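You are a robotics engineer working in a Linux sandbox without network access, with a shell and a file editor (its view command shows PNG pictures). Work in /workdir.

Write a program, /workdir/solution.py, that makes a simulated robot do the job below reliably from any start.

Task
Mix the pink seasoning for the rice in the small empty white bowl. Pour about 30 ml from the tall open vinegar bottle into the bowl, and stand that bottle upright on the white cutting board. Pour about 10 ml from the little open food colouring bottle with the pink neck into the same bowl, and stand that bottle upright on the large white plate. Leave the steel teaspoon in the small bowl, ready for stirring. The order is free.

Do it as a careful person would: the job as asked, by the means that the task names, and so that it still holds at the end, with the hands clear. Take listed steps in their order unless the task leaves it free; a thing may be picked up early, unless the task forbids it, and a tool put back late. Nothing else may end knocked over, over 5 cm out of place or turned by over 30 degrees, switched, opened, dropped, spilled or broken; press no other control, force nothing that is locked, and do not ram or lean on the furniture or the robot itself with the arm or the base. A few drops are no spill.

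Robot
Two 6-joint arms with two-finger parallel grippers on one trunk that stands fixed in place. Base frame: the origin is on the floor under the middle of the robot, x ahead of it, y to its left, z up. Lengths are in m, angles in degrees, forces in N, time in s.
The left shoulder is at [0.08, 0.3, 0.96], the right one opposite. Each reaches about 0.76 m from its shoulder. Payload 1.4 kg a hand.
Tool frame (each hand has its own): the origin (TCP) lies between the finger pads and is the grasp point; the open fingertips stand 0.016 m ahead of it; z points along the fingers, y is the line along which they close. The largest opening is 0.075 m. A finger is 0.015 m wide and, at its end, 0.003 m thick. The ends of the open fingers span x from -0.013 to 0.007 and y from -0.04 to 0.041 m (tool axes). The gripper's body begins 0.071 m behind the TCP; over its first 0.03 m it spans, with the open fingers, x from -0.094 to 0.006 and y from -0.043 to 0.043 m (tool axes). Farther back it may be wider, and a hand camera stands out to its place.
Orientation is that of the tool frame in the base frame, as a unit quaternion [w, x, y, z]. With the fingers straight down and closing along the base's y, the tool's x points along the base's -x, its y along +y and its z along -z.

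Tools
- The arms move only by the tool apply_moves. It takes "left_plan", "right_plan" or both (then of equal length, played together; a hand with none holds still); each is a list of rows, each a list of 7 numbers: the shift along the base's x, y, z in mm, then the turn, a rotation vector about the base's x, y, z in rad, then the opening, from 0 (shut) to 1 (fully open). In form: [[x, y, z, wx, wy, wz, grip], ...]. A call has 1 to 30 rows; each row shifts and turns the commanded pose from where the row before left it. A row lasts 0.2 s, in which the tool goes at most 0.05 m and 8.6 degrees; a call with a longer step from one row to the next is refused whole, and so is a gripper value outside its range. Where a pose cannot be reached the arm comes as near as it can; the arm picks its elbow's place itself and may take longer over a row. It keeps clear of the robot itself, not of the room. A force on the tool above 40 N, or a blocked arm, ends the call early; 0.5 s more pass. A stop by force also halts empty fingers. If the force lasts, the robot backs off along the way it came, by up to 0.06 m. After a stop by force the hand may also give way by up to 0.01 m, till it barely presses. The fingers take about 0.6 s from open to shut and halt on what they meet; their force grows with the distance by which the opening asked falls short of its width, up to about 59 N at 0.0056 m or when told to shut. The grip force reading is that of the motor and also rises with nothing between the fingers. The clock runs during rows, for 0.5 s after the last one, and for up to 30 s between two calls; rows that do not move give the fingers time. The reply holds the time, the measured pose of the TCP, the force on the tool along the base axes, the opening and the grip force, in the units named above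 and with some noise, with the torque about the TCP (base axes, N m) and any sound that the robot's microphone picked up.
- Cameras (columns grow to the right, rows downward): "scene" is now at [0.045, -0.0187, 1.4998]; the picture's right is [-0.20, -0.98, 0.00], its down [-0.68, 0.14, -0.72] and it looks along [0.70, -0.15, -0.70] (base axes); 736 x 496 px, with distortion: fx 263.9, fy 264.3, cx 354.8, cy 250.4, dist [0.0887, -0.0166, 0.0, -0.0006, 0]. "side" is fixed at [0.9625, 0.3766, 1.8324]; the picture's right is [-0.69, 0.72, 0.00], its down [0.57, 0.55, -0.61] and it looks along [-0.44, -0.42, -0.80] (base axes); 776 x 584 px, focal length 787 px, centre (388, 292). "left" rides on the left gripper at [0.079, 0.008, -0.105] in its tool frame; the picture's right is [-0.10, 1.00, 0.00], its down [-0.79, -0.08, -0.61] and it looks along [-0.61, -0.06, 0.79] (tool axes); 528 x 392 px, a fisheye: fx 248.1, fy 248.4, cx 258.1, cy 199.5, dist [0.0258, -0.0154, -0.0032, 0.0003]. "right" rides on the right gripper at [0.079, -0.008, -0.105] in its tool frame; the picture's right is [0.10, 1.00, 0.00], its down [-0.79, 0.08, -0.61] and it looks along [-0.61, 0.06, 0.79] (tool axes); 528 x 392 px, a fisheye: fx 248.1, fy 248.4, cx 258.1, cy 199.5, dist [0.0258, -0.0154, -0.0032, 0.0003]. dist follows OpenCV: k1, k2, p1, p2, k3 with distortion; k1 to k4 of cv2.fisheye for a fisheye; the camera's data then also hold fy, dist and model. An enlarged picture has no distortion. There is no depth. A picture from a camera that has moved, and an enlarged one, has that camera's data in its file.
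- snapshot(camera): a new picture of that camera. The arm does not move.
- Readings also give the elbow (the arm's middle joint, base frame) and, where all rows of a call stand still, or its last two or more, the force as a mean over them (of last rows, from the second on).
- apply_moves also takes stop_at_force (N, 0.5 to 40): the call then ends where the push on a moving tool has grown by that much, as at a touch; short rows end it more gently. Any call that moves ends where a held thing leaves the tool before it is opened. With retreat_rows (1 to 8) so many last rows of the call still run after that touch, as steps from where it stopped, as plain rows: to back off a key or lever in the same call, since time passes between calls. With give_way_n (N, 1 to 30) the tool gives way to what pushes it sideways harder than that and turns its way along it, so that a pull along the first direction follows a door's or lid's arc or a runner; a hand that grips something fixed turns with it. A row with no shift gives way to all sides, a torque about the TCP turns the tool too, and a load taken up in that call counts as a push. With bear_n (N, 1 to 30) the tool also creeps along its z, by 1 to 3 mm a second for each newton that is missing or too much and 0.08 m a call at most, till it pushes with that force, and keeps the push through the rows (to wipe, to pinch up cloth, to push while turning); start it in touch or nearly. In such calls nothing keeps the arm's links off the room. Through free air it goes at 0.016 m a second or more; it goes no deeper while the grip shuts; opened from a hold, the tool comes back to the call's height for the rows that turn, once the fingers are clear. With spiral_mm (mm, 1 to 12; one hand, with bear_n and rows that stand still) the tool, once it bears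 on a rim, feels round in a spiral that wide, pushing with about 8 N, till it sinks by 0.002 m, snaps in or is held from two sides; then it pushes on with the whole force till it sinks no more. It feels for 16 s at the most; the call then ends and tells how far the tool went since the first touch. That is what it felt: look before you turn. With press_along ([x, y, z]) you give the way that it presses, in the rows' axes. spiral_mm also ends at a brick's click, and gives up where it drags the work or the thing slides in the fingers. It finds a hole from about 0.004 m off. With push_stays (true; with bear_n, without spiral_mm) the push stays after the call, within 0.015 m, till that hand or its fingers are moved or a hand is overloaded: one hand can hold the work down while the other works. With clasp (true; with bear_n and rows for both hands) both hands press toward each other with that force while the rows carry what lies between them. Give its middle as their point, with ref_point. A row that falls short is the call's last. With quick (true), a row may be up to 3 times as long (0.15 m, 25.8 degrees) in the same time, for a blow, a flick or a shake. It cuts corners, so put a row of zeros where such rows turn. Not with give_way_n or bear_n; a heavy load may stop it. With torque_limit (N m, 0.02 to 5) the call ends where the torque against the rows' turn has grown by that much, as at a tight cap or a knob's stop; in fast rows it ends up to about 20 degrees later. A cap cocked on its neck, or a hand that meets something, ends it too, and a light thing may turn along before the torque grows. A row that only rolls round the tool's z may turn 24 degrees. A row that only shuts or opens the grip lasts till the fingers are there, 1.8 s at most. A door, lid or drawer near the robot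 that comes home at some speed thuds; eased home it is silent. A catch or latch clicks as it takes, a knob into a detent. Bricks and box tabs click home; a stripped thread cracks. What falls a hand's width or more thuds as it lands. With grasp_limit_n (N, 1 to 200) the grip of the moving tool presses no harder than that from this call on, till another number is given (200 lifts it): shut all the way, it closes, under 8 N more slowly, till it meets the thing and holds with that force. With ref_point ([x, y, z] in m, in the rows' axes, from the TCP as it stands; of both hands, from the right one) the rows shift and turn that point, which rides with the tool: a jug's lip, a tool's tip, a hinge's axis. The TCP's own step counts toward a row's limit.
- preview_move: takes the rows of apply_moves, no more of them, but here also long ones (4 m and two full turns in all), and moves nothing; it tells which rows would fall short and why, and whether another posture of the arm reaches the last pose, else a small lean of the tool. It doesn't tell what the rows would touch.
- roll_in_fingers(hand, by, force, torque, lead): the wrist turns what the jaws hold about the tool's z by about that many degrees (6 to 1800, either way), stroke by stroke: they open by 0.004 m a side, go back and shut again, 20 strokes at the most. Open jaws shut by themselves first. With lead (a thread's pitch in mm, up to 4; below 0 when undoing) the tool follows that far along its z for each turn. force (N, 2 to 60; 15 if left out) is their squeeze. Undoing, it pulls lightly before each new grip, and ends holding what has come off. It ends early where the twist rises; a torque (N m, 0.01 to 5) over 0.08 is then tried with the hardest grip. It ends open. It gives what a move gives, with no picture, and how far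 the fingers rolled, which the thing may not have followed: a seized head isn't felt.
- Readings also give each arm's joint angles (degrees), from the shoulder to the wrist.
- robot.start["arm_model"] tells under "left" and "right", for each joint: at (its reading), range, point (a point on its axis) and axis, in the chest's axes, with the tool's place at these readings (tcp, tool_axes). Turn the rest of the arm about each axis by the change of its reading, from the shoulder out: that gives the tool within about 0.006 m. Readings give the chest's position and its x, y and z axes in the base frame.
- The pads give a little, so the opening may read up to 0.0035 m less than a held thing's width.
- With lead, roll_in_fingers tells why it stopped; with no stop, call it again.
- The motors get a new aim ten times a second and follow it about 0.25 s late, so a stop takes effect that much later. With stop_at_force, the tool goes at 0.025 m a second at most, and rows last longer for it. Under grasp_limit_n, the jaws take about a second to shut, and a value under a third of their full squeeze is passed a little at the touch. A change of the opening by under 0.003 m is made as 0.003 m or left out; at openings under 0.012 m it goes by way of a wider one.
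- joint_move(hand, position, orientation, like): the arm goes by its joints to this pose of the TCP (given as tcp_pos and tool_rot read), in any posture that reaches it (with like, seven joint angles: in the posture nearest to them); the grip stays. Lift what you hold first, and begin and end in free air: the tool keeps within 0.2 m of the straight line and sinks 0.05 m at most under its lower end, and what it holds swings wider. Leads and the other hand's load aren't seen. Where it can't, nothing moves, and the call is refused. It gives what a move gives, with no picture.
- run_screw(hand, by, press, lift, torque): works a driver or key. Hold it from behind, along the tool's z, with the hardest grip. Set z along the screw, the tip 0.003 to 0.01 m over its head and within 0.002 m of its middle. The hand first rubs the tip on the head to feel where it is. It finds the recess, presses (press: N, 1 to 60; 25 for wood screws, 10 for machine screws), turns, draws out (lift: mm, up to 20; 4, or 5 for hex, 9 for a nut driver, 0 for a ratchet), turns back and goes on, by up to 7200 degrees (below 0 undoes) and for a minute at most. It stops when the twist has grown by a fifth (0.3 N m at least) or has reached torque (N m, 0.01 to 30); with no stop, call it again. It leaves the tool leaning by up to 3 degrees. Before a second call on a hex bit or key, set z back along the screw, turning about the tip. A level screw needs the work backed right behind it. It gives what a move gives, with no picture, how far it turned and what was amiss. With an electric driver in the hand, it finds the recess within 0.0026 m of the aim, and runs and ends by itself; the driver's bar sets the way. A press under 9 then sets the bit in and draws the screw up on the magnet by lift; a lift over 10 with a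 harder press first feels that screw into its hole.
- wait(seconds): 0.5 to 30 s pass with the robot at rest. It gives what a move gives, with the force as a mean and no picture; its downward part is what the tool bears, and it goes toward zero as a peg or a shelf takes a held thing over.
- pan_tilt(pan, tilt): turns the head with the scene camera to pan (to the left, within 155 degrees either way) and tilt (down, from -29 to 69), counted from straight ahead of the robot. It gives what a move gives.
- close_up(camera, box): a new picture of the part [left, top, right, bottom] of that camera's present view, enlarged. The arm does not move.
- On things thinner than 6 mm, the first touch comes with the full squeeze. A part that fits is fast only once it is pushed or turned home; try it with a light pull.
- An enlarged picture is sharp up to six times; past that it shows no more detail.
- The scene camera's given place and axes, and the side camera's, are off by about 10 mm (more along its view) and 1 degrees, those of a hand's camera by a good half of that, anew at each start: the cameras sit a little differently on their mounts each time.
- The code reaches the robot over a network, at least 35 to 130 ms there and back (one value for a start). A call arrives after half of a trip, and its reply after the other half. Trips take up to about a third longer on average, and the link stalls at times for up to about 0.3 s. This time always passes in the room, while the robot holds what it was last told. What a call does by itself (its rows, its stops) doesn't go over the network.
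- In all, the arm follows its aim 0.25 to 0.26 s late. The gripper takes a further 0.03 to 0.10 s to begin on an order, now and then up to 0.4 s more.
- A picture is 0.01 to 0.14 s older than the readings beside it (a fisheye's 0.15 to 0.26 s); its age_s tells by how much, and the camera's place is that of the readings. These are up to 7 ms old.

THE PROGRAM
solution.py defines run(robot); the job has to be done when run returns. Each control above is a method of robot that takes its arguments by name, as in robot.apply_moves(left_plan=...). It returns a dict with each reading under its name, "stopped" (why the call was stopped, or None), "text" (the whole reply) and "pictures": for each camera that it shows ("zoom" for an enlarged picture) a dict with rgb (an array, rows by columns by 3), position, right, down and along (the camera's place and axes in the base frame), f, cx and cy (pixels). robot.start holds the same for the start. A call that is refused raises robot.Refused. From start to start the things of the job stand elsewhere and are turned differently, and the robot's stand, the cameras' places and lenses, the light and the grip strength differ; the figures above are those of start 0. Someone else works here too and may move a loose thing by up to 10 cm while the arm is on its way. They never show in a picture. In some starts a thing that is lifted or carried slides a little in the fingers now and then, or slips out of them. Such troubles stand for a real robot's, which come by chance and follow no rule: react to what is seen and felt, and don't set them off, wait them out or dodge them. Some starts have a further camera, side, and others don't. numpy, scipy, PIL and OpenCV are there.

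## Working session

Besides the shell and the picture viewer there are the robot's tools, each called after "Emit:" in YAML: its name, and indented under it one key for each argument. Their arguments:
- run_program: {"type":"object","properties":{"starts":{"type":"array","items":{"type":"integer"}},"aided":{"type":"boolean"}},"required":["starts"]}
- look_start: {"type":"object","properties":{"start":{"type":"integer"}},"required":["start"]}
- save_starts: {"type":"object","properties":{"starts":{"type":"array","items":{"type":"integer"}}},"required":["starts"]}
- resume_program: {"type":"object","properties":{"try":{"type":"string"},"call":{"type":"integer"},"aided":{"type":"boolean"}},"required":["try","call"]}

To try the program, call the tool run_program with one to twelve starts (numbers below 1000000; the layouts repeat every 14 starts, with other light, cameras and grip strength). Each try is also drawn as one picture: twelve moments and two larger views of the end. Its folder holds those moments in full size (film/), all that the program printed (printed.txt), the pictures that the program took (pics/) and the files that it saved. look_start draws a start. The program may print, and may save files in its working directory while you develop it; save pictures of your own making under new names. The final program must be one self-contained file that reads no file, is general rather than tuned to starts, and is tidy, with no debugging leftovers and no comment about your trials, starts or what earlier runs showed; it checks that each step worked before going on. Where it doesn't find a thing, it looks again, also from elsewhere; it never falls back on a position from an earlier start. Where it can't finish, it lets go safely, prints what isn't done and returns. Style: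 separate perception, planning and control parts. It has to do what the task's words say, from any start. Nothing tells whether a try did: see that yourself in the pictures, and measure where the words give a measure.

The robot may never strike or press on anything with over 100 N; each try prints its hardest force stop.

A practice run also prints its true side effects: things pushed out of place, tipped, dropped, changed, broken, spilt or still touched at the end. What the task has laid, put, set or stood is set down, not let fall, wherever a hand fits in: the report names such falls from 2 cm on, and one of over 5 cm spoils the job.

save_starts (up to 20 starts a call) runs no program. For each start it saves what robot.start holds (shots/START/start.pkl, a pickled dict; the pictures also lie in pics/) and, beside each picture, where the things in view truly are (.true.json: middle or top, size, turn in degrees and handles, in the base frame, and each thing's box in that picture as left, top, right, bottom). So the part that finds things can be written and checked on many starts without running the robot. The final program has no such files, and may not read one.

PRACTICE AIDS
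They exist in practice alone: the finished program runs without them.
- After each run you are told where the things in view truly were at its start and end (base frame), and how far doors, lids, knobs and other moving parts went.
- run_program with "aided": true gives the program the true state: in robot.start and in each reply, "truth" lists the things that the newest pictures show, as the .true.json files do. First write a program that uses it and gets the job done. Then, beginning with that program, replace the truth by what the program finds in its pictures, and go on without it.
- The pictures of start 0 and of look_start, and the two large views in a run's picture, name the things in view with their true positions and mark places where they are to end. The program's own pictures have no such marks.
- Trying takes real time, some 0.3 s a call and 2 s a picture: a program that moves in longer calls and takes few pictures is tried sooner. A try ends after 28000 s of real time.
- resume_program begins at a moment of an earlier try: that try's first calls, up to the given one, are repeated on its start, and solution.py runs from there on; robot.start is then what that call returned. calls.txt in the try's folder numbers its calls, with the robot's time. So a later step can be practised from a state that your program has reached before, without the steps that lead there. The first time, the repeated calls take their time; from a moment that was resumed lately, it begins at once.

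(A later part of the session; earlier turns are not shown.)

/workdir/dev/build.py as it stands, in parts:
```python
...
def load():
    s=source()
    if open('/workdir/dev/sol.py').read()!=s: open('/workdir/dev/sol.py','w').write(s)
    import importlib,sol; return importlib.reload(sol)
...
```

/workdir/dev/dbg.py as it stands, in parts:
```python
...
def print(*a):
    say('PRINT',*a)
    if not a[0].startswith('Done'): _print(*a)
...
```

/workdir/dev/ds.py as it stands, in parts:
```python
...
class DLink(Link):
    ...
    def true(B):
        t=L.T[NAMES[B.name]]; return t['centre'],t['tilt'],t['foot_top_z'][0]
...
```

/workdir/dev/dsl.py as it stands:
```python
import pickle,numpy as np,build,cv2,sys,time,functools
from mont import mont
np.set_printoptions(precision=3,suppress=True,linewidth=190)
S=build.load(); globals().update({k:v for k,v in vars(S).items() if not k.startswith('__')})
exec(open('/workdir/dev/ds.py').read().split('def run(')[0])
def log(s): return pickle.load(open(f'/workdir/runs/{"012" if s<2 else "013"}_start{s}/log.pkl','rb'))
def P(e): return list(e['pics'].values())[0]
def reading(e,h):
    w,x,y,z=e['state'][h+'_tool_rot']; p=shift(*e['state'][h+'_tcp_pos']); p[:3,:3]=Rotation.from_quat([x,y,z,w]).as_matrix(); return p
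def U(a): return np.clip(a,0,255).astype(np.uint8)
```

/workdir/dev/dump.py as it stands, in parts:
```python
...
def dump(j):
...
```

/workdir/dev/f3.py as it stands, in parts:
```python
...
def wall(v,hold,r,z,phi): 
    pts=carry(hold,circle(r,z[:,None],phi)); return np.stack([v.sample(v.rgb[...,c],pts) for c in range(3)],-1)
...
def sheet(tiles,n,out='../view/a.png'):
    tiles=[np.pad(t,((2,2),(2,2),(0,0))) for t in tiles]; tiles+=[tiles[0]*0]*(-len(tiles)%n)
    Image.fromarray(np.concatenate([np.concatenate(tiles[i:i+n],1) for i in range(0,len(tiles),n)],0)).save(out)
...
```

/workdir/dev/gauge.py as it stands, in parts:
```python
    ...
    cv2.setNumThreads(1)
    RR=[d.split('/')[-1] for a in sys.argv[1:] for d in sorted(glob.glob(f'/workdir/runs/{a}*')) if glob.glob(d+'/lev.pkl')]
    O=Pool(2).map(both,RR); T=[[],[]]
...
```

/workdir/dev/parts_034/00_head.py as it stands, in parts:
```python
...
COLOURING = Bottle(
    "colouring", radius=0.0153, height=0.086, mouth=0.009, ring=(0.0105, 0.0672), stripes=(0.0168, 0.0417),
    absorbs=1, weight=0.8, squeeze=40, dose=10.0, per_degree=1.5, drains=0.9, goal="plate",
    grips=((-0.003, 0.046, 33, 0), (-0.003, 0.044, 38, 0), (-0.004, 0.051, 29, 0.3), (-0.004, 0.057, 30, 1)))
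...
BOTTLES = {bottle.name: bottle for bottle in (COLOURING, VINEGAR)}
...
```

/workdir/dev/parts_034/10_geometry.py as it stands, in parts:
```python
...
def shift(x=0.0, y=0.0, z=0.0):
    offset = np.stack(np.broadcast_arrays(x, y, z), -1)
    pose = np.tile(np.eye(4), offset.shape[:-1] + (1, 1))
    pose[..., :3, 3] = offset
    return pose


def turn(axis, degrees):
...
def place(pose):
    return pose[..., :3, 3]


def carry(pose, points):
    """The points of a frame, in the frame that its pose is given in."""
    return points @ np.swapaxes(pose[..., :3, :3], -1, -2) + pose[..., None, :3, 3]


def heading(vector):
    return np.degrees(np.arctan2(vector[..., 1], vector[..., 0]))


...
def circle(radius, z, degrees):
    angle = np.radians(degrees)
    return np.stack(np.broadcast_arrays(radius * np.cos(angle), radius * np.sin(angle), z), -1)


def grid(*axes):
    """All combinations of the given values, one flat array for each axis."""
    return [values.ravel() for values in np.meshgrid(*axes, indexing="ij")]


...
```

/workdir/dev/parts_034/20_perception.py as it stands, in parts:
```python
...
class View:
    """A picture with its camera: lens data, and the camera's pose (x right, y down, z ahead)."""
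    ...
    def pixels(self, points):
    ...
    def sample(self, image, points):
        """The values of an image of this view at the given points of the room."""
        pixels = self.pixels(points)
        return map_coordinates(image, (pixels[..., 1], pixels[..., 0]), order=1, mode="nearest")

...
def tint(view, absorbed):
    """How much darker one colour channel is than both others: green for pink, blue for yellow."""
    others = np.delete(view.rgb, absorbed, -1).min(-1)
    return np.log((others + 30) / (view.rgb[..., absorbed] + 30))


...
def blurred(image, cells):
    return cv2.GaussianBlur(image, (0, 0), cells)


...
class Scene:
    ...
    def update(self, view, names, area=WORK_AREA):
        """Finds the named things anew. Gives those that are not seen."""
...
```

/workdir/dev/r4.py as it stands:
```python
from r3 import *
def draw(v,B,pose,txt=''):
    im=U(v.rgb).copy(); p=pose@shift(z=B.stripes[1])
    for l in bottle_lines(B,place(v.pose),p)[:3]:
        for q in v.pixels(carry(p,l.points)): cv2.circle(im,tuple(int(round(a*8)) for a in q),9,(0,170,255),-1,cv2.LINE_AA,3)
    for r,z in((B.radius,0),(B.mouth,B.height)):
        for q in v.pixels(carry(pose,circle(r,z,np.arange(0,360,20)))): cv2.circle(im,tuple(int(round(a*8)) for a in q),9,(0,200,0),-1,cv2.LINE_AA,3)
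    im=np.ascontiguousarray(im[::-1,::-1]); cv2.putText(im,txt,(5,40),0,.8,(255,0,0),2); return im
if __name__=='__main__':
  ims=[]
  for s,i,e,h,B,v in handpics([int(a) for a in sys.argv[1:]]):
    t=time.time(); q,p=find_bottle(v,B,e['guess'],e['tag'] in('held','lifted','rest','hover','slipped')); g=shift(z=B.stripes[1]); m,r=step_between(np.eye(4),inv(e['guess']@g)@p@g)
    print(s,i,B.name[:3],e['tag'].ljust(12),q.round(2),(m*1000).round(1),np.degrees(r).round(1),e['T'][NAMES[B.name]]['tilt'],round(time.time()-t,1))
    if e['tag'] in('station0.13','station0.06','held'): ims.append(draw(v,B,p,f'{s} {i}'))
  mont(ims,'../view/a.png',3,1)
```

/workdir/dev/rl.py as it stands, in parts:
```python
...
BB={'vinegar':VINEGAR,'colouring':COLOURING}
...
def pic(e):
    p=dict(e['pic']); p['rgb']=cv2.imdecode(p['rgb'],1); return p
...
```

View /workdir/view/a.png

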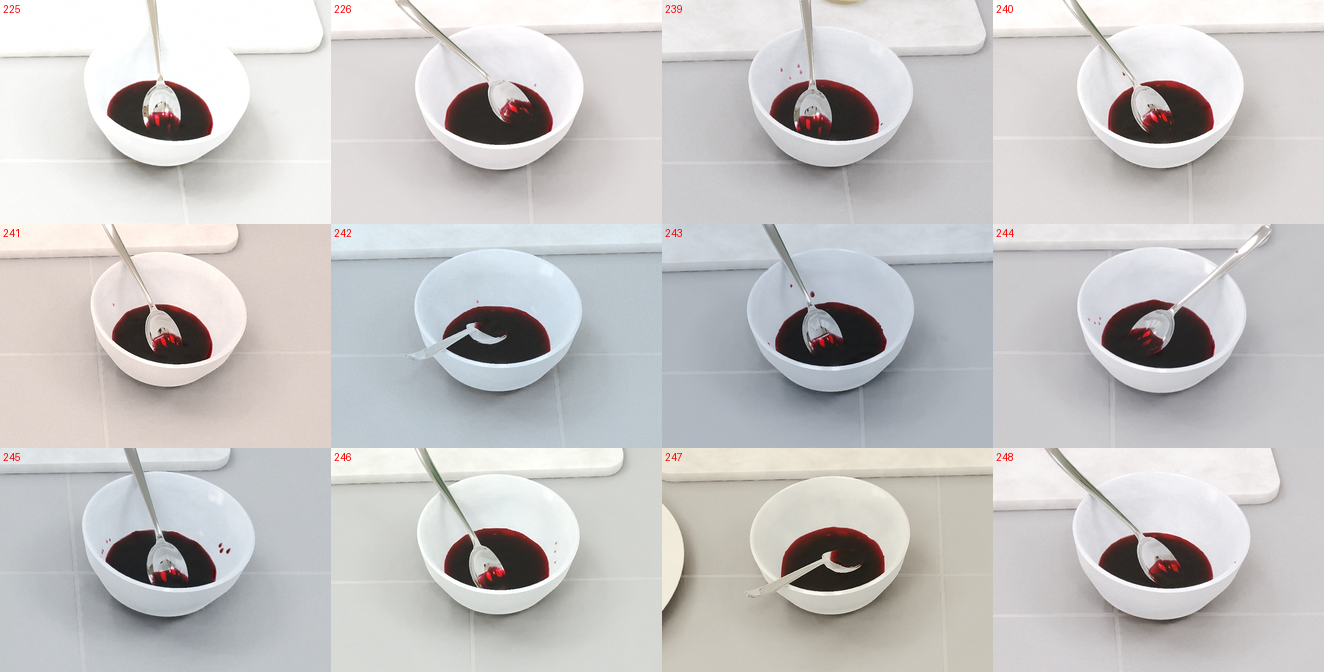

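```bash
cd /workdir/dev; cat > g1.py <<'E'
from f3 import *
B=sys.argv[1]; T=[]
for r in sys.argv[2:]:
    L=pickle.load(open(f'/workdir/runs/037_start{r}/lev.pkl','rb')); E=[e for e in L if e['B']==B]
    for e in (E[0],E[-1]):
        im=pic(e)['rgb']; im=np.asarray(im).astype(np.uint8); print(r,im.shape,e['tag'],e['T'], place(e['pose']).round(4))
        s=440/im.shape[0]; im=cv2.resize(im,None,fx=s,fy=s,interpolation=cv2.INTER_CUBIC); w=im.shape[1]
        im=np.pad(im,((0,0),(0,max(0,330-w)),(0,0))); c=max(0,(w-330)//2); T.append(im[:440,c:c+330])
sheet(T,4)
E
python3 g1.py colouring 227 228 230 234; cat rl.py
```

```text
227 (499, 736, 3) (23.5, [0.0, 0.0]) ([0.546, 0.04, 0.943], 0) [0.557 0.033 0.9  ]
227 (499, 736, 3) (348.3, [10.5, 25.8]) ([0.448, 0.22, 0.949], 0) [0.464 0.209 0.906]
228 (499, 736, 3) (23.9, [0.0, 0.0]) ([0.425, 0.054, 0.943], 0) [0.444 0.044 0.9  ]
228 (499, 736, 3) (453.0, [11.7, 27.5]) ([0.502, 0.269, 0.949], 0) [0.524 0.259 0.906]
230 (499, 736, 3) (22.6, [0.0, 0.0]) ([0.563, 0.077, 0.943], 0) [0.588 0.095 0.9  ]
230 (499, 736, 3) (323.0, [9.3, 30.7]) ([0.435, 0.361, 0.949], 0) [0.456 0.381 0.906]
234 (499, 736, 3) (25.8, [0.0, 0.0]) ([0.512, 0.001, 0.943], 0) [0.512 0.01  0.9  ]
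234 (499, 736, 3) (377.9, [10.6, 23.1]) ([0.47, 0.213, 0.949], 0) [0.473 0.224 0.906]
from dsl import *
import glob
BB={'vinegar':VINEGAR,'colouring':COLOURING}
def rlog(r):
    L=pickle.load(open(f'/workdir/runs/{r}/log.pkl','rb'))
    return L
def pic(e):
    p=dict(e['pic']); p['rgb']=cv2.imdecode(p['rgb'],1); return p
def hv(e): return View(pic(e),e['mount'])
from r4 import draw
```

View /workdir/view/a.png

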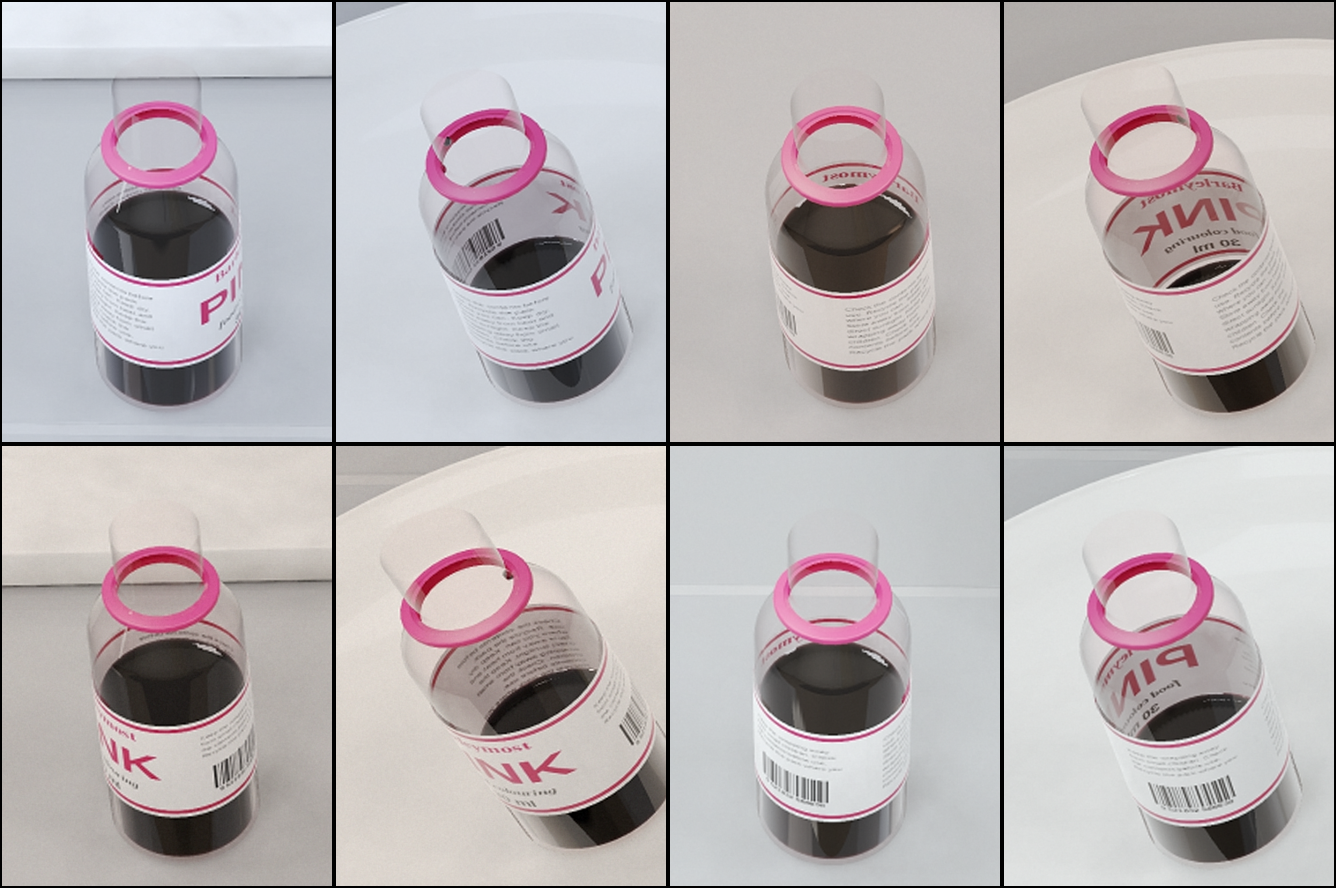

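```bash
cd /workdir/dev; python3 g1.py vinegar 227 228 230 234; python3 -c "
import json,glob
f=sorted(glob.glob('/workdir/shots/*/pics/*scene*.true.json')+glob.glob('/workdir/shots/*/*scene*.true.json'))[0]
print(f); print(json.dumps(json.load(open(f)))[:2500])"
```

```text
227 (499, 736, 3) (23.5, [0.0, 0.0]) ([0.547, -0.33, 0.999], 0) [ 0.545 -0.322  0.9  ]
227 (499, 736, 3) (348.3, [10.5, 25.8]) ([0.719, -0.16, 1.01], 0) [ 0.714 -0.161  0.911]
228 (499, 736, 3) (23.9, [0.0, 0.0]) ([0.692, -0.32, 0.999], 0) [ 0.714 -0.34   0.9  ]
228 (499, 736, 3) (453.0, [11.7, 27.5]) ([0.736, -0.169, 1.01], 0) [ 0.76  -0.187  0.911]
230 (499, 736, 3) (22.6, [0.0, 0.0]) ([0.582, -0.207, 0.999], 0) [ 0.603 -0.191  0.9  ]
230 (499, 736, 3) (323.0, [9.3, 30.7]) ([0.723, -0.083, 1.01], 0) [ 0.749 -0.066  0.911]
234 (499, 736, 3) (25.8, [0.0, 0.0]) ([0.528, -0.256, 0.999], 0) [ 0.522 -0.245  0.9  ]
234 (499, 736, 3) (377.9, [10.6, 23.1]) ([0.762, -0.14, 1.01], 0) [ 0.751 -0.13   0.911]
/workdir/shots/0/pics/000_scene.true.json
{"time_s": 0.0, "things": [{"name": "rice vinegar bottle", "centre": [0.629, -0.229, 0.999], "size": [0.058, 0.058, 0.198], "yaw": -92.0, "tilt": 0, "foot_top_z": [0.9, 1.098], "box": [368, 202, 390, 262]}, {"name": "small rice bowl", "centre": [0.502, -0.042, 0.93], "size": [0.118, 0.115, 0.061], "yaw": 126.0, "tilt": 0, "foot_top_z": [0.9, 0.961], "box": [301, 266, 346, 306]}, {"name": "board", "top": [0.815, -0.02, 0.911], "size": [0.35, 0.234], "yaw": -88.0}, {"name": "food colouring bottle", "centre": [0.62, -0.039, 0.943], "size": [0.032, 0.032, 0.086], "yaw": -17.0, "tilt": 0, "foot_top_z": [0.9, 0.986], "box": [312, 245, 325, 269]}, {"name": "serving plate", "top": [0.57, 0.22, 0.906], "size": [0.117, 0.117], "yaw": -90.0}, {"name": "teaspoon", "centre": [0.452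, -0.214, 0.907], "size": [0.14, 0.029, 0.014], "yaw": -162.0, "tilt": 0, "foot_top_z": [0.9, 0.914], "handles": [[0.47, -0.208, 0.907]], "box": [374, 283, 407, 319]}, {"name": "vinegar cap", "centre": [0.55, -0.4, 0.908], "size": [0.032, 0.032, 0.016], "yaw": -90.0, "tilt": 0, "foot_top_z": [0.9, 0.916]}, {"name": "serving plate", "centre": [0.57, 0.22, 0.91], "size": [0.2, 0.197, 0.02], "yaw": -90.0, "tilt": 0, "foot_top_z": [0.9, 0.92], "box": [182, 262, 264, 322]}, {"name": "right unit drawer", "centre": [0.627, -0.3, 0.78], "handles": [[0.382, -0.3, 0.797]], "moves": "slides", "axis": [-1.0, 0.0, 0.0], "now": 0.0, "shut_open": [0.0, 0.475], "box": [333, 308, 497, 355]}, {"name": "colouring cap", "centre": [0.65, 0.33, 0.908], "size": [0.024, 0.024, 0.016], "yaw": -90.0, "tilt": 0, "foot_top_z": [0.9, 0.916], "box": [182, 271, 195, 281]}, {"name": "right middle cupboard door", "centre": [0.429, 0.176, 0.51], "handles": [[0.382, 0.364, 0.747]], "moves": "turns", "axis": [0.0, 0.0, 1.0], "pivot": [0.42, -0.048, 0.509], "now": 0.0, "shut_open": [0.0, 108.0], "box": [158, 339, 340, 449]}]}
```

View /workdir/view/a.png

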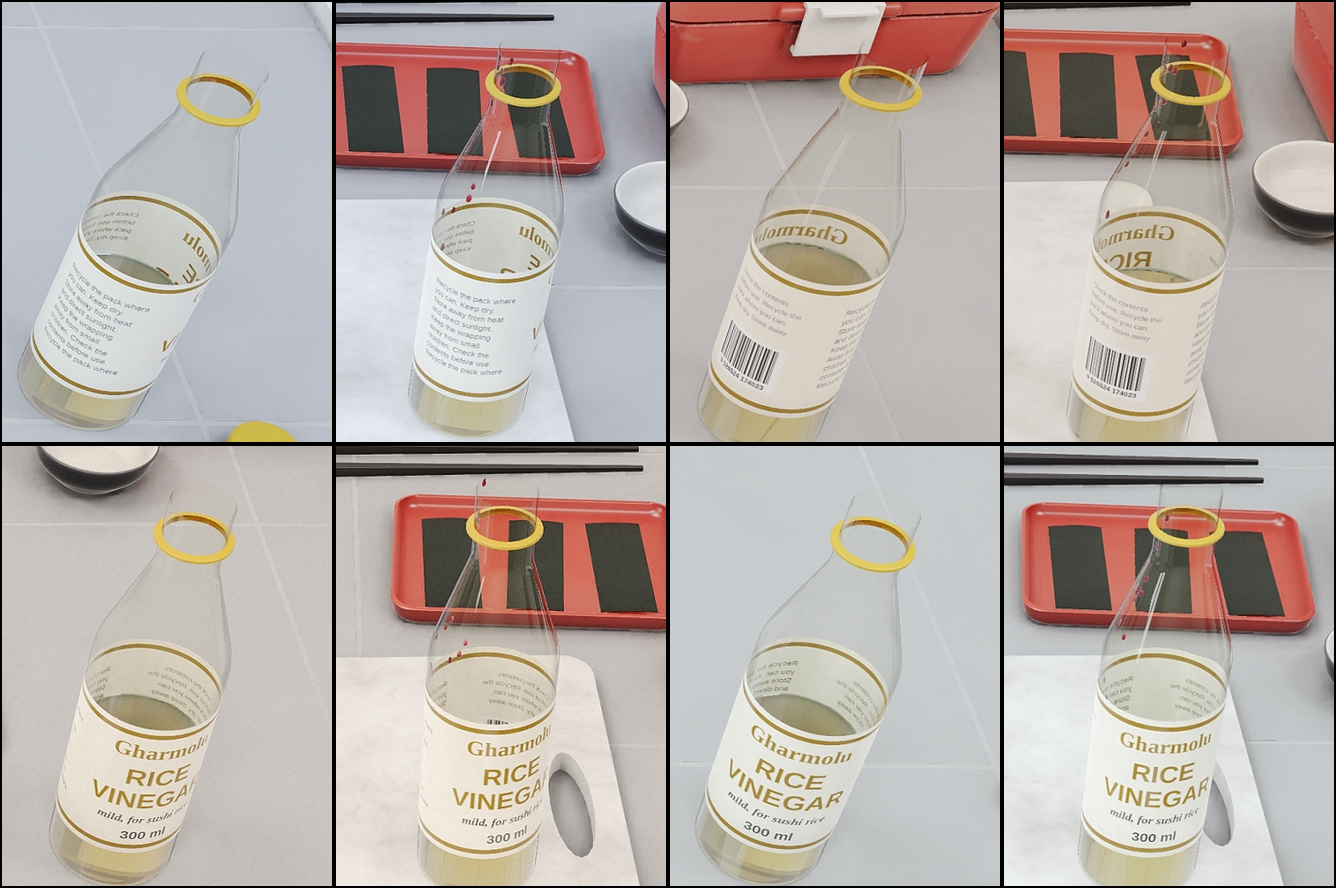

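```bash
cd /workdir/dev; cat > gauge2.py <<'E'
from f3 import *
from scipy.optimize import minimize
GEO={'colouring':dict(R=.0160,lo=.0168,hi=.0417,ring=(.0105,.0672),bore=.0140),
     'vinegar':dict(R=.0293,lo=.0326,hi=.100,ring=(.0142,.1815),bore=.0265)}
def arcs(g,eye):
    near=eye+np.arange(-66,67,3.); far=eye+180+np.arange(-60,61,4.)
    return [circle(g['R'],g['lo'],near),circle(g['R'],g['hi'],near),circle(g['R'],g['hi'],far),circle(*g['ring'],np.arange(0,360,10.))]
def fit(v,b,p0,free=False):
    g=dict(GEO[b.name]); p0=shift(*place(p0)); d=place(v.pose)-place(p0@shift(z=g['hi'])); eye=heading(d); D=norm(d); px=v.focal[0]/D
    t=np.clip(tint(v,b.absorbs),0,.6); t=t*(v.rgb.max(-1)>70)
    w=.003 if b is COLOURING else .006
    top=cv2.morphologyEx(blurred(t,.7),cv2.MORPH_TOPHAT,np.ones((int(px*w)|1,)*2,np.uint8)); top=np.tanh(top/.2)
    ringim=np.tanh(np.maximum(t-.1,0)/.2)
    e3=d/D; e1=np.cross([0,0,1],e3); e1/=norm(e1); e2=np.cross(e3,e1)
    def pose(x): return shift(*(x[0]*e1+x[1]*e2+x[2]*10*e3)/1e3)@p0@shift(z=g['hi'])@turn(X,x[3])@turn(Y,x[4])@shift(z=-g['hi'])
    def geo(x):
        h=dict(g)
        if free: h.update(R=g['R']+x[5]/1e3,lo=g['lo']+x[6]/1e3,ring=(g['ring'][0]+x[7]/1e3,g['ring'][1]+x[8]/1e3))
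        return h
    def score(x,ims): 
        A=arcs(geo(x),eye); P=pose(x)
        return sum(k*v.sample(im,carry(P,a)).mean() for k,im,a in zip((1,1,.7,.7),ims,A))
    n=9 if free else 5; s=.0007 if b is COLOURING else .0012
    ims=[blurred(top,s*px)]*3+[blurred(ringim,s*px)*.3]
    A=arcs(g,eye); a,c=grid(np.arange(-14,14.1,.5),np.arange(-14,14.1,.5)); off=(a[:,None]*e1+c[:,None]*e2)/1e3
    S=sum(k*v.sample(im,carry(p0,q)[None]+off[:,None]).mean(1) for k,im,q in zip((1,1,.7,.7),ims,A)); k=S.argmax()
    x=np.zeros(n); x[:2]=a[k],c[k]
    for f_ in (1,.5,.25):
        ims=[blurred(top,s*f_*px)]*3+[blurred(ringim,s*px)*.3]
        f=lambda x:-score(x,ims)+.002*(x[3]**2+x[4]**2)+.004*x[2]**2
        x=minimize(f,x,method='Nelder-Mead',options=dict(initial_simplex=np.r_[x[None],x+np.diag([.4,.4,.6,.6,.6,.3,.3,.3,.3][:n])*f_],xatol=.01,fatol=1e-4,maxfev=900)).x
    return pose(x),x,geo(x),eye
def overlay(v,p,g,eye,extra=()):
    im=np.ascontiguousarray(v.rgb.astype(np.uint8)); im=cv2.resize(im,None,fx=2,fy=2,interpolation=cv2.INTER_CUBIC); allp=[]
    for a,col in [(a,(0,255,0)) for a in arcs(g,eye)]+[(a,(0,255,255)) for a in extra]:
        q=v.pixels(carry(p,a))*2+.5; allp.append(q)
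        for u in q[::2]: cv2.circle(im,tuple(np.round(u).astype(int)),1,col,-1)
    q=np.concatenate(allp); c=((q.min(0)+q.max(0))/2).astype(int); h=int((q.max(0)-q.min(0))[1]*.55)
    return cv2.resize(cv2.getRectSubPix(im,(int(h*1.5),2*h),tuple(map(float,c))),(330,440),interpolation=cv2.INTER_AREA)
def one(a):
    r,B,k,free=a; L=pickle.load(open(f'/workdir/runs/{r}/lev.pkl','rb')); e=[e for e in L if e['B']==B][k]; v=View(pic(e))
    p,x,g,eye=fit(v,BB[B],e['pose'],free); return x,overlay(v,p,g,eye)
if __name__=='__main__':
    from multiprocessing import Pool
    cv2.setNumThreads(1)
    RR=[d.split('/')[-1] for d in sorted(glob.glob('/workdir/runs/037*'))]
    O=Pool(2).map(one,[(r,sys.argv[1],k,True) for r in RR for k in (0,-1)])
    Xs=np.array([o[0] for o in O]); np.set_printoptions(precision=2,suppress=True,linewidth=150); print(Xs); print(np.median(Xs,0))
    sheet([o[1] for o in O[:8]],4)
E
time python3 gauge2.py colouring
```

```text
[[  0.13   0.72   0.03   0.1   -0.95  -0.13   0.4   -0.51  -1.21]
 [  0.57   0.62  -0.     0.17  -0.81  -0.13   0.46  -0.19  -1.17]
 [  0.47  -0.98  -0.75  -0.97   1.81  -0.02   1.02   0.5   -1.12]
 [  0.31  -0.75  -0.21  -1.06   0.43  -0.18   0.16   0.53  -0.08]
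 [ -0.34  -0.3   -0.     1.11  -0.75   0.61  -0.68   0.11   0.2 ]
 [ -0.27  -0.27  -0.04   1.18  -0.58   0.67  -0.74   0.49   0.14]
 [  0.42   0.25   0.17   0.7   -1.16   0.45  -0.31   0.05  -0.16]
 [  0.13  -0.98  -0.12  -0.43   0.19   0.02   0.3    0.7   -0.22]
 [  0.27   0.44   0.07  -0.28  -0.4   -0.1    0.16  -0.46  -0.79]
 [  0.1    0.81  -0.05  -0.21  -0.01  -0.06   0.37  -0.1   -1.2 ]
 [ -0.52   0.44   0.05   1.01  -0.76  -0.14   0.47  -0.46  -1.42]
 [ -0.41   0.99  -0.16   0.99  -0.52   0.02   0.38   0.07  -1.04]
 [ -0.38  -0.47   0.08   0.73   0.03   0.32  -0.32  -0.19  -0.85]
 [ -0.64  -1.63   0.02  -0.26   2.33  -0.26   0.79   0.54  -0.09]
 [  0.5   -0.14  -0.08   0.2   -0.73   0.73  -0.94   0.33  -1.17]
 [  0.31  -0.6    0.09   0.49  -0.99   0.63  -1.08   0.58   0.26]
 [  0.39  -2.75   0.49  -1.21   3.83  -0.88   1.49   0.46   0.02]
 [  0.28  -1.48  -0.08  -1.28   1.18  -0.34  -0.04   0.64   0.84]
 [  0.49  -0.1    0.05   0.4    0.15   0.41  -0.53   0.04  -1.3 ]
 [ -0.25  -0.57  -0.     0.49   0.15   0.47  -0.64   0.44  -0.24]
 [  0.2    0.13   0.03   0.16  -0.88   0.42  -0.5    0.25  -0.25]
 [ -0.05   0.3    0.12   0.33  -0.78   0.41  -0.51   0.34  -0.3 ]
 [ -0.08  12.8   -0.27  -0.26   2.14  -5.15  -6.37 -10.5  -10.1 ]
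 [ -0.43  -0.53   0.09  -0.33   0.59  -0.6    0.73   0.05  -0.77]]
[ 0.13 -0.21  0.01  0.16 -0.21  0.    0.06  0.18 -0.53]
real	0m6.227s
user	0m10.186s
sys	0m0.408s
```

View /workdir/view/a.png

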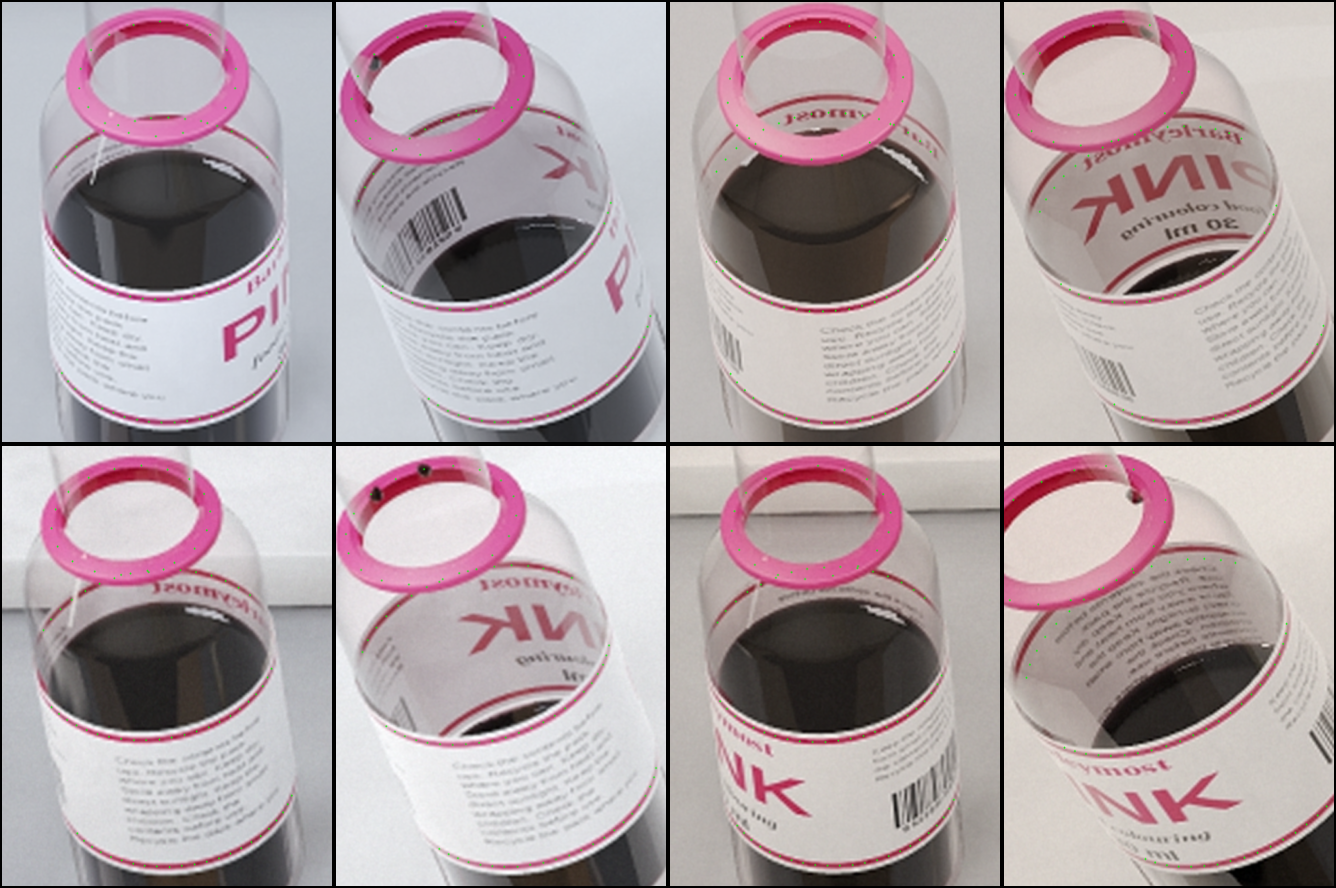

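```bash
cd /workdir/dev; sed -i 's/+.004\*x\[2\]\*\*2/+.0005*x[2]**2/; s/\[.4,.4,.6,.6,.6,/[.4,.4,1.5,.6,.6,/' gauge2.py; cat > gauge3.py <<'E'
from gauge2 import *
GEO['colouring'].update(ring=(.0107,.0667))
def shore(v,b,p,g,eye,bore=None):
    bore=bore or g['bore']; phi=np.arange(-84,85,2.); st=.00005 if b is COLOURING else .0001
    z=np.arange(g['hi']+(.008 if b is COLOURING else -.003),g['lo']-.008,-st); u=wall(v,p,bore,z,eye+180+phi)
    # hidden behind the near side of the label?
    P=circle(bore,z[:,None],eye+180+phi); E=carry(inv(p),place(v.pose)[None])[0]; top=g['hi']+(.0012 if b is COLOURING else .003)
    q=P+(E-P)*((top-P[...,2])/(E[2]-P[...,2]))[...,None]; seen=(norm(q[...,:2],axis=-1)<g['R']-.0004)|(P[...,2]>top)
    hs=np.full(len(phi),np.nan)
    if b is COLOURING:
        white=np.percentile(v.rgb[...,1],90); dark=(u[...,0]<.42*white)&(u[...,1]<.42*white)&(u[...,0]<u[...,1]+25)&seen
        for j in range(len(phi)):
            run=np.convolve(dark[:,j],np.ones(16),'valid')>=16
            if run.any():
                k=run.argmax(); 
                if k<12: continue
                a=u[k-12:k+12,j]; 
                if a[:3,0].mean()-a[:3,1].mean()>35: continue
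                hi,lo=a[:4,1].mean(),a[-4:,1].mean()
                if hi-lo<30: continue
                hs[j]=z[k-12]-st*np.clip((a[:,1]-lo)/(hi-lo),0,1).sum()
    else:
        y=np.log(u[...,:2].mean(-1)+10)-np.log(u[...,2]+10)-.5*np.log(u.mean(-1)+10); y=np.where(seen,y,np.nan)
        import warnings; warnings.simplefilter('ignore')
        m=np.nanpercentile(y[:,20:-20],25,axis=1); n=seen[:,20:-20].sum(1); m[n<12]=np.nan
        d=np.array([np.nanmean(m[k:k+15])-np.nanmean(m[k-20:k-5]) if 20<=k<len(m)-15 and np.isfinite(m[k+8]) else -1 for k in range(len(m))]); k0=np.nanargmax(d)
        for j in range(len(phi)):
            if seen[k0:k0+15,j].all() and d[k0]>.06:
                a=gaussian_filter1d(y[k0-15:k0+15,j],2); hs[j]=z[k0-15+np.argmax(np.diff(a))]
    return phi,hs
def level(e,bore=None):
    b=BB[e['B']]; v=View(pic(e)); p,x,g,eye=fit(v,b,e['pose']); phi,hs=shore(v,b,p,g,eye,bore); ok=np.isfinite(hs)&(abs(phi)<62)
    h=np.median(hs[ok]) if ok.sum()>3 else np.nan
    if np.isfinite(h):
        sub=ok&(abs(hs-h)<.001); h=np.median(hs[sub]) if sub.any() else h
    return dict(h=h,n=ok.sum(),x=x,phi=phi,hs=hs,im=overlay(v,p,g,eye,[circle(g['bore'],h,eye+180+np.arange(-80,81,3.))] if np.isfinite(h) else []),tag=e['tag'])
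def both(a):
    r,B=a; L=pickle.load(open(f'/workdir/runs/{r}/lev.pkl','rb')); return [level(e) for e in L if e['B']==B]
if __name__=='__main__':
    from multiprocessing import Pool
    cv2.setNumThreads(1); B=sys.argv[1]; i=list(BOTTLES).index(B); A=np.pi*GEO[B]['bore']**2*1e6
    RR=[d.split('/')[-1] for a in sys.argv[2:] for d in sorted(glob.glob(f'/workdir/runs/{a}*')) if glob.glob(d+'/lev.pkl')]
    O=Pool(2).map(both,[(r,B) for r in RR]); T=[]
    for r,o in zip(RR,O):
        print(r,' '.join(f"[{l['tag'][1][i]:.1f}: h {l['h']*1e3:.1f} n{l['n']} d{l['x'][2]:.1f} > {(o[0]['h']-l['h'])*A:.1f}]" for l in o)); T+=[o[0]['im'],o[-1]['im']]
    pickle.dump((RR,[[{k:v for k,v in l.items() if k!='im'} for l in o] for o in O]),open(f'g3_{B}.pkl','wb'))
    sheet([cv2.resize(t,(220,293),interpolation=cv2.INTER_AREA) for t in T[:24]],8)
E
time python3 gauge3.py colouring 037
```

```text
037_start227 [0.0: h 37.6 n59 d-0.8 > 0.0] [10.8: h 20.9 n54 d-0.8 > 10.3] [10.5: h 20.9 n54 d-0.8 > 10.3] [10.5: h 20.9 n52 d-0.8 > 10.3]
037_start228 [0.0: h 41.3 n24 d-1.7 > 0.0] [11.9: h 18.1 n33 d-0.9 > 14.3] [11.7: h 18.1 n33 d-0.9 > 14.3] [11.7: h 18.1 n33 d-0.9 > 14.3] [11.7: h 18.2 n31 d-0.9 > 14.3] [11.7: h 18.2 n31 d-0.9 > 14.3]
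037_start229 [0.0: h 37.5 n59 d2.6 > 0.0] [12.0: h 16.2 n25 d2.9 > 13.1] [11.9: h 16.2 n25 d2.8 > 13.1] [11.9: h 16.3 n25 d2.9 > 13.1]
037_start230 [0.0: h 37.7 n61 d1.9 > 0.0] [9.5: h 25.6 n47 d-0.4 > 7.5] [9.3: h 25.6 n49 d-0.4 > 7.5] [9.3: h 25.5 n48 d-0.4 > 7.5]
037_start231 [0.0: h 37.5 n61 d-0.5 > 0.0] [9.5: h 23.7 n50 d-0.6 > 8.5] [9.5: h 23.7 n50 d-0.6 > 8.5] [9.5: h 23.7 n50 d-0.6 > 8.5]
037_start232 [0.0: h 37.6 n61 d-1.0 > 0.0] [11.6: h 17.6 n34 d-0.6 > 12.3] [11.4: h 17.6 n35 d-0.6 > 12.3] [11.4: h 17.6 n34 d-0.6 > 12.3]
037_start234 [0.0: h 37.6 n43 d1.3 > 0.0] [10.6: h 22.3 n42 d-1.3 > 9.4] [10.6: h 22.3 n42 d-1.4 > 9.4] [10.6: h 19.7 n40 d1.8 > 11.0]
037_start235 [0.0: h 38.1 n39 d2.7 > 0.0] [10.0: h 21.8 n42 d3.2 > 10.1] [9.7: h 21.7 n42 d3.2 > 10.1] [9.7: h 21.8 n42 d3.2 > 10.1]
037_start236 [0.0: h 40.4 n28 d0.1 > 0.0] [11.1: h 20.6 n44 d2.0 > 12.2] [11.1: h 20.1 n44 d2.6 > 12.5] [11.1: h 20.7 n45 d2.0 > 12.2]
037_start239 [0.0: h 37.7 n39 d1.6 > 0.0] [10.5: h 18.6 n6 d1.9 > 11.8] [10.2: h 18.6 n5 d1.9 > 11.7] [10.2: h 18.6 n6 d1.9 > 11.7]
037_start240 [0.0: h 38.0 n36 d1.7 > 0.0] [9.2: h 24.7 n48 d1.9 > 8.2] [9.1: h 24.7 n49 d1.9 > 8.2] [9.1: h 24.7 n49 d1.9 > 8.2]
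037_start247 [0.0: h 21.7 n27 d-1.9 > 0.0] [12.3: h 16.4 n31 d-0.4 > 3.3] [12.2: h 16.4 n31 d-0.4 > 3.3] [12.2: h 16.4 n31 d-0.4 > 3.3]
real	0m6.456s
user	0m10.385s
sys	0m0.748s
```

View /workdir/view/a.png

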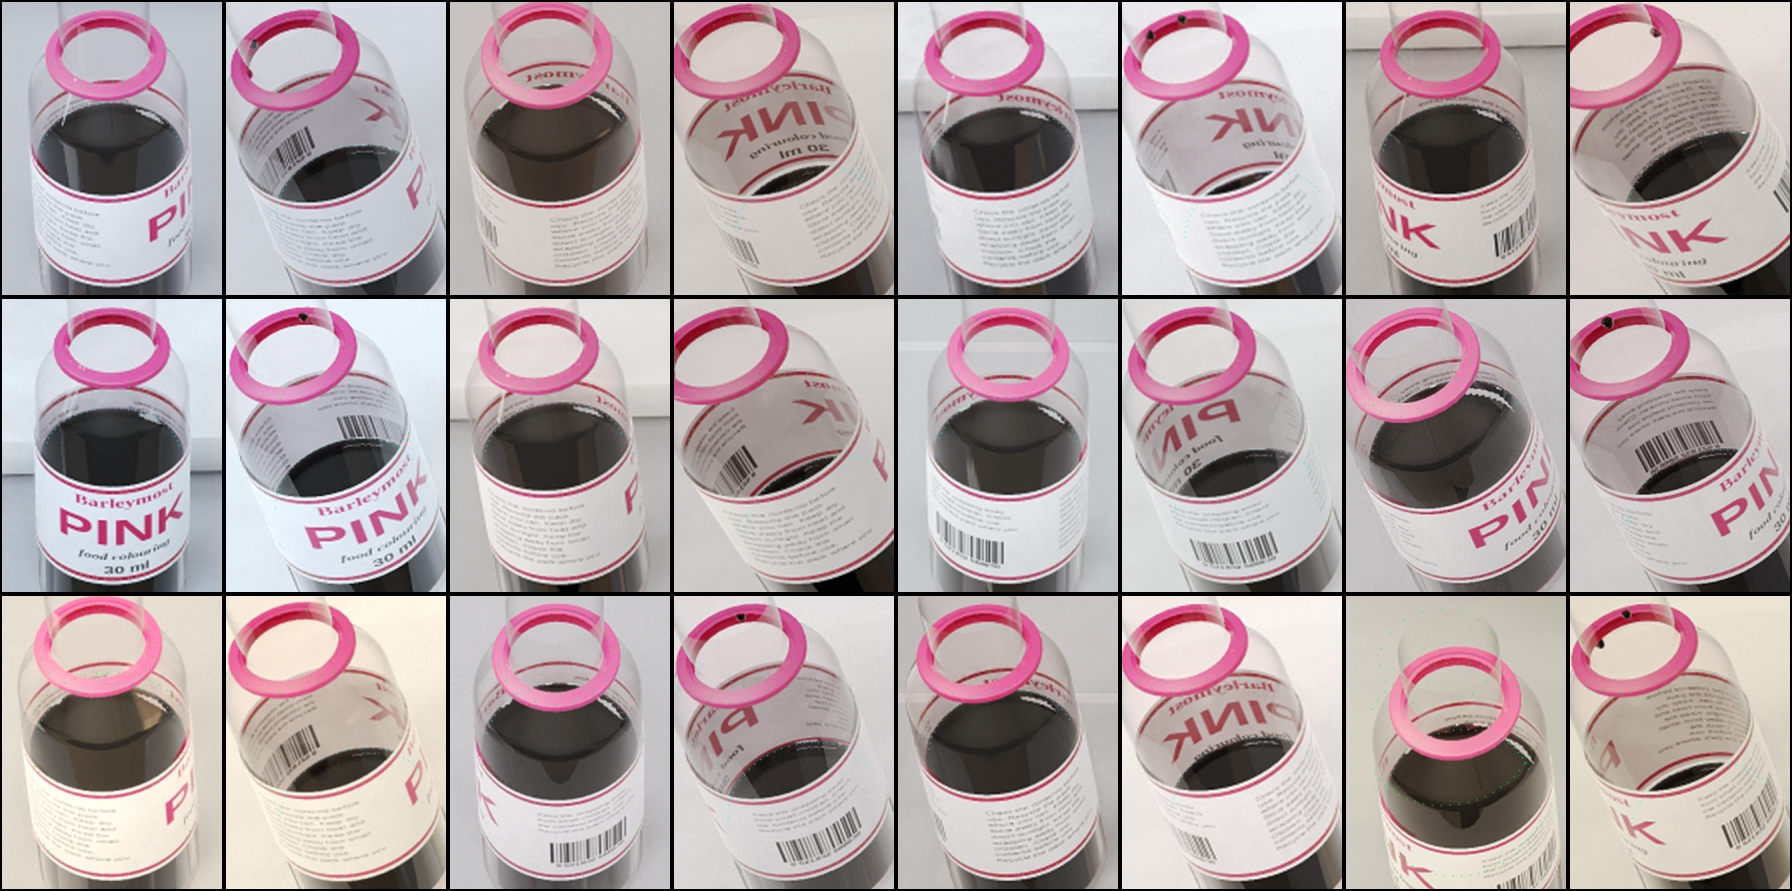

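```bash
cd /workdir/dev; python3 gauge2.py vinegar | tail -26;  python3 gauge3.py vinegar 037; sed -n '/def view_of/,/def spoon_in_bowl/p;/^def refit_outline/,/^def pool_covered/p' parts/20_perception.py; cat exp3.py; cat build.py
```

```text
[[-0.56  2.81 -0.86 -0.33 -1.17 -1.05  0.88 -0.73 -1.86]
 [ 0.43  2.98  0.25 -0.02 -1.01 -1.37  2.16 -1.03 -3.13]
 [ 0.96 -0.83  1.59 -0.62 -0.96 -0.09 -0.65 -0.32  0.35]
 [ 0.63 -0.83  1.61 -0.59 -1.03 -0.22 -0.55 -0.49  0.13]
 [-1.49 -0.18 -0.5   0.8  -1.   -0.12 -1.22 -0.15  0.87]
 [-0.61 -0.38 -0.74  1.12 -1.    0.2  -1.78 -0.27  1.55]
 [-1.39  0.55  1.03  0.54 -1.7  -0.69 -0.   -0.5  -0.63]
 [-1.43 -0.28 -0.35  0.71 -1.52  0.11 -1.47 -0.42  1.15]
 [ 1.31  1.95 -0.47 -0.54 -0.45 -0.99  0.68 -0.67 -1.53]
 [ 1.5   2.57 -0.86 -0.37 -0.61 -1.08  0.53 -0.95 -1.47]
 [-0.97  2.76 -2.39  0.77 -0.95 -0.53 -0.13 -0.32 -0.39]
 [-0.82  2.78 -2.28  1.03 -0.95 -0.54  0.03 -0.39 -0.52]
 [-0.71 -0.45 -0.28  0.5  -0.18 -0.39 -0.66 -0.37  0.07]
 [-0.74  0.88 -1.14  0.69 -0.36 -0.4  -0.9  -0.75  0.35]
 [ 0.03 -1.33  1.64 -0.13 -0.76  0.03 -0.88 -0.17  0.55]
 [-0.38 -2.05  2.59  0.1  -1.16 -0.32 -0.77 -0.53  0.16]
 [ 1.45 -1.92  1.55 -0.79 -0.55  0.11 -1.72 -0.1   1.31]
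 [ 1.75 -2.57  0.31 -0.7  -0.58  0.62 -2.76 -0.15  2.49]
 [-0.13 -0.41 -0.1   0.11  0.15 -0.18 -0.87 -0.22  0.35]
 [ 0.1  -0.13  0.48  0.2  -0.16 -0.66 -0.17 -0.8  -0.47]
 [-0.27 -0.17  0.5  -0.06 -0.84 -0.23 -0.63 -0.26  0.11]
 [ 0.56 -0.06 -0.25  0.06 -0.98  0.06 -1.31 -0.57  0.99]
 [-0.01  1.62 -1.47  0.06 -0.52 -0.38 -0.12 -0.33 -0.29]
 [ 1.16  2.22 -3.42 -0.06 -0.71  0.02 -1.57 -0.24  1.38]]
[-0.07 -0.15 -0.27  0.06 -0.89 -0.27 -0.65 -0.38  0.15]
037_start227 [0.0: h 66.3 n41 d-3.1 > 0.0] [0.0: h 66.3 n41 d-3.1 > 0.0] [0.0: h 66.3 n41 d-3.1 > 0.0] [25.8: h nan n0 d-3.2 > nan]
037_start228 [0.0: h 85.5 n61 d1.8 > 0.0] [0.0: h 85.6 n61 d1.8 > -0.2] [0.0: h 85.5 n61 d1.8 > 0.0] [0.0: h 85.5 n61 d1.8 > 0.0] [27.9: h 74.4 n61 d0.4 > 24.5] [27.5: h 72.5 n37 d1.6 > 28.7]
037_start229 [0.0: h 83.5 n61 d-0.3 > 0.0] [0.0: h 83.4 n61 d-0.3 > 0.1] [0.0: h 83.5 n61 d-0.3 > 0.0] [26.7: h 70.2 n34 d0.6 > 29.3]
037_start230 [0.0: h 73.9 n56 d-0.1 > 0.0] [0.0: h 74.0 n56 d-0.1 > -0.2] [0.0: h 73.9 n56 d-0.1 > 0.0] [30.7: h nan n0 d0.7 > nan]
037_start231 [0.0: h 86.0 n61 d-2.5 > 0.0] [0.0: h 86.0 n61 d-2.5 > 0.0] [0.0: h 85.9 n61 d-2.5 > 0.3] [28.7: h 72.4 n39 d-2.9 > 30.1]
037_start232 [0.0: h 80.8 n61 d-3.2 > 0.0] [0.0: h 80.8 n61 d-3.2 > 0.0] [0.0: h 80.8 n61 d-3.2 > 0.0] [31.1: h 66.1 n26 d-3.2 > 32.3]
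037_start234 [0.0: h 72.2 n55 d-0.7 > 0.0] [0.0: h 72.1 n55 d-0.7 > 0.2] [0.0: h 72.1 n55 d-0.7 > 0.2] [23.1: h nan n0 d-1.2 > nan]
037_start235 [0.0: h 79.2 n61 d2.0 > 0.0] [0.0: h 79.3 n61 d2.0 > -0.2] [0.0: h 79.2 n61 d2.0 > 0.0] [29.4: h 66.3 n27 d2.5 > 28.5]
037_start236 [0.0: h 86.1 n61 d2.4 > 0.0] [0.0: h 86.1 n61 d2.4 > 0.0] [0.0: h 86.0 n61 d2.4 > 0.2] [30.8: h 70.9 n27 d2.9 > 33.5]
037_start239 [0.0: h 72.6 n55 d-0.1 > 0.0] [0.0: h 72.6 n55 d-0.1 > 0.0] [0.0: h 72.6 n55 d-0.1 > 0.0] [25.1: h nan n0 d-0.4 > nan]
037_start240 [0.0: h 88.1 n61 d0.4 > 0.0] [0.0: h 88.1 n61 d0.4 > 0.0] [0.0: h 88.0 n61 d0.4 > 0.2] [24.2: h 75.1 n48 d0.5 > 28.6]
037_start247 [0.0: h 76.8 n61 d-2.1 > 0.0] [0.0: h 76.9 n61 d-2.1 > -0.2] [0.0: h 76.9 n61 d-2.1 > -0.2] [27.3: h 64.0 n19 d-2.5 > 28.2]
def refit_outline(view, name, pose, free=False):
    """Follows an outline from a known pose. If free, distance and tilt are fitted too,
    which takes out the camera's own error."""
    spread = (0.02, 0.02, 0.02, 0.7, 0.7, 0) if free else (0.005, 0.005, 0.001, 0, 0, 1)
    return fit_outline(view, name, pose, spread, (0.006, 0.003, 0.0015 if name == "bowl" else 0.003))


def pool_covered(view, bowl):
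    def view_of(self, name):
        size = norm(OUTLINES[name].points[:, :2], axis=1).max() + 0.025
        return self.enlarge(carry(self.things[name], circle(size, np.array([[0], [0.06]]), ROUND)))

    def check_unmoved(self, name):
        """Makes sure that the board, plate or bowl is still in its place; a part of it may be hidden."""
        view = self.view_of(name)
        seen, pose = refit_outline(view, name, self.things[name], free=True)
        if seen < 0.35 or apart(on_counter(view, name, pose), self.things[name]) > 0.012:
            raise Setback(f"the {name} is not seen where it was")

    def bowl_in_full_view(self):
        view = self.view_of("bowl")
        seen, self.exact_bowl = refit_outline(view, "bowl", self.things["bowl"], free=True)
        if seen < CLEAR["bowl"]:
            raise Setback("the bowl is not in clear view")
        return view

    def pool(self):
        """How much liquid is in the bowl, which has been seen in full view and must not have moved."""
        view = self.view_of("bowl")
        seen, bowl = refit_outline(view, "bowl", self.exact_bowl)
        if seen < 0.3 or apart(bowl, self.exact_bowl) > 0.005:
            raise Setback("the bowl is not seen where it was")
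        return pool_volume(view, bowl)

    def spoon_in_bowl(self):
Job.add_spoon=lambda s:True
_run0=run
def run(robot):
    g=np.random.default_rng(int(np.asarray(robot.start['pictures']['scene']['rgb']).sum()))
    object.__setattr__(COLOURING,'dose',float(g.uniform(9.3,12))); object.__setattr__(VINEGAR,'dose',float(g.uniform(20,34)))
    _run0(robot)
import glob,sys
def source(extra=()):
    s='\n\n\n'.join(open(f).read().strip('\n') for f in sorted(glob.glob('/workdir/dev/parts/*.py')))
    return s.rstrip()+'\n'+''.join('\n'+open('/workdir/dev/'+e).read() for e in extra)
def load():
    s=source()
    if open('/workdir/dev/sol.py').read()!=s: open('/workdir/dev/sol.py','w').write(s)
    import importlib,sol; return importlib.reload(sol)
if __name__=='__main__': open('/workdir/solution.py','w').write(source(sys.argv[1:]))
```

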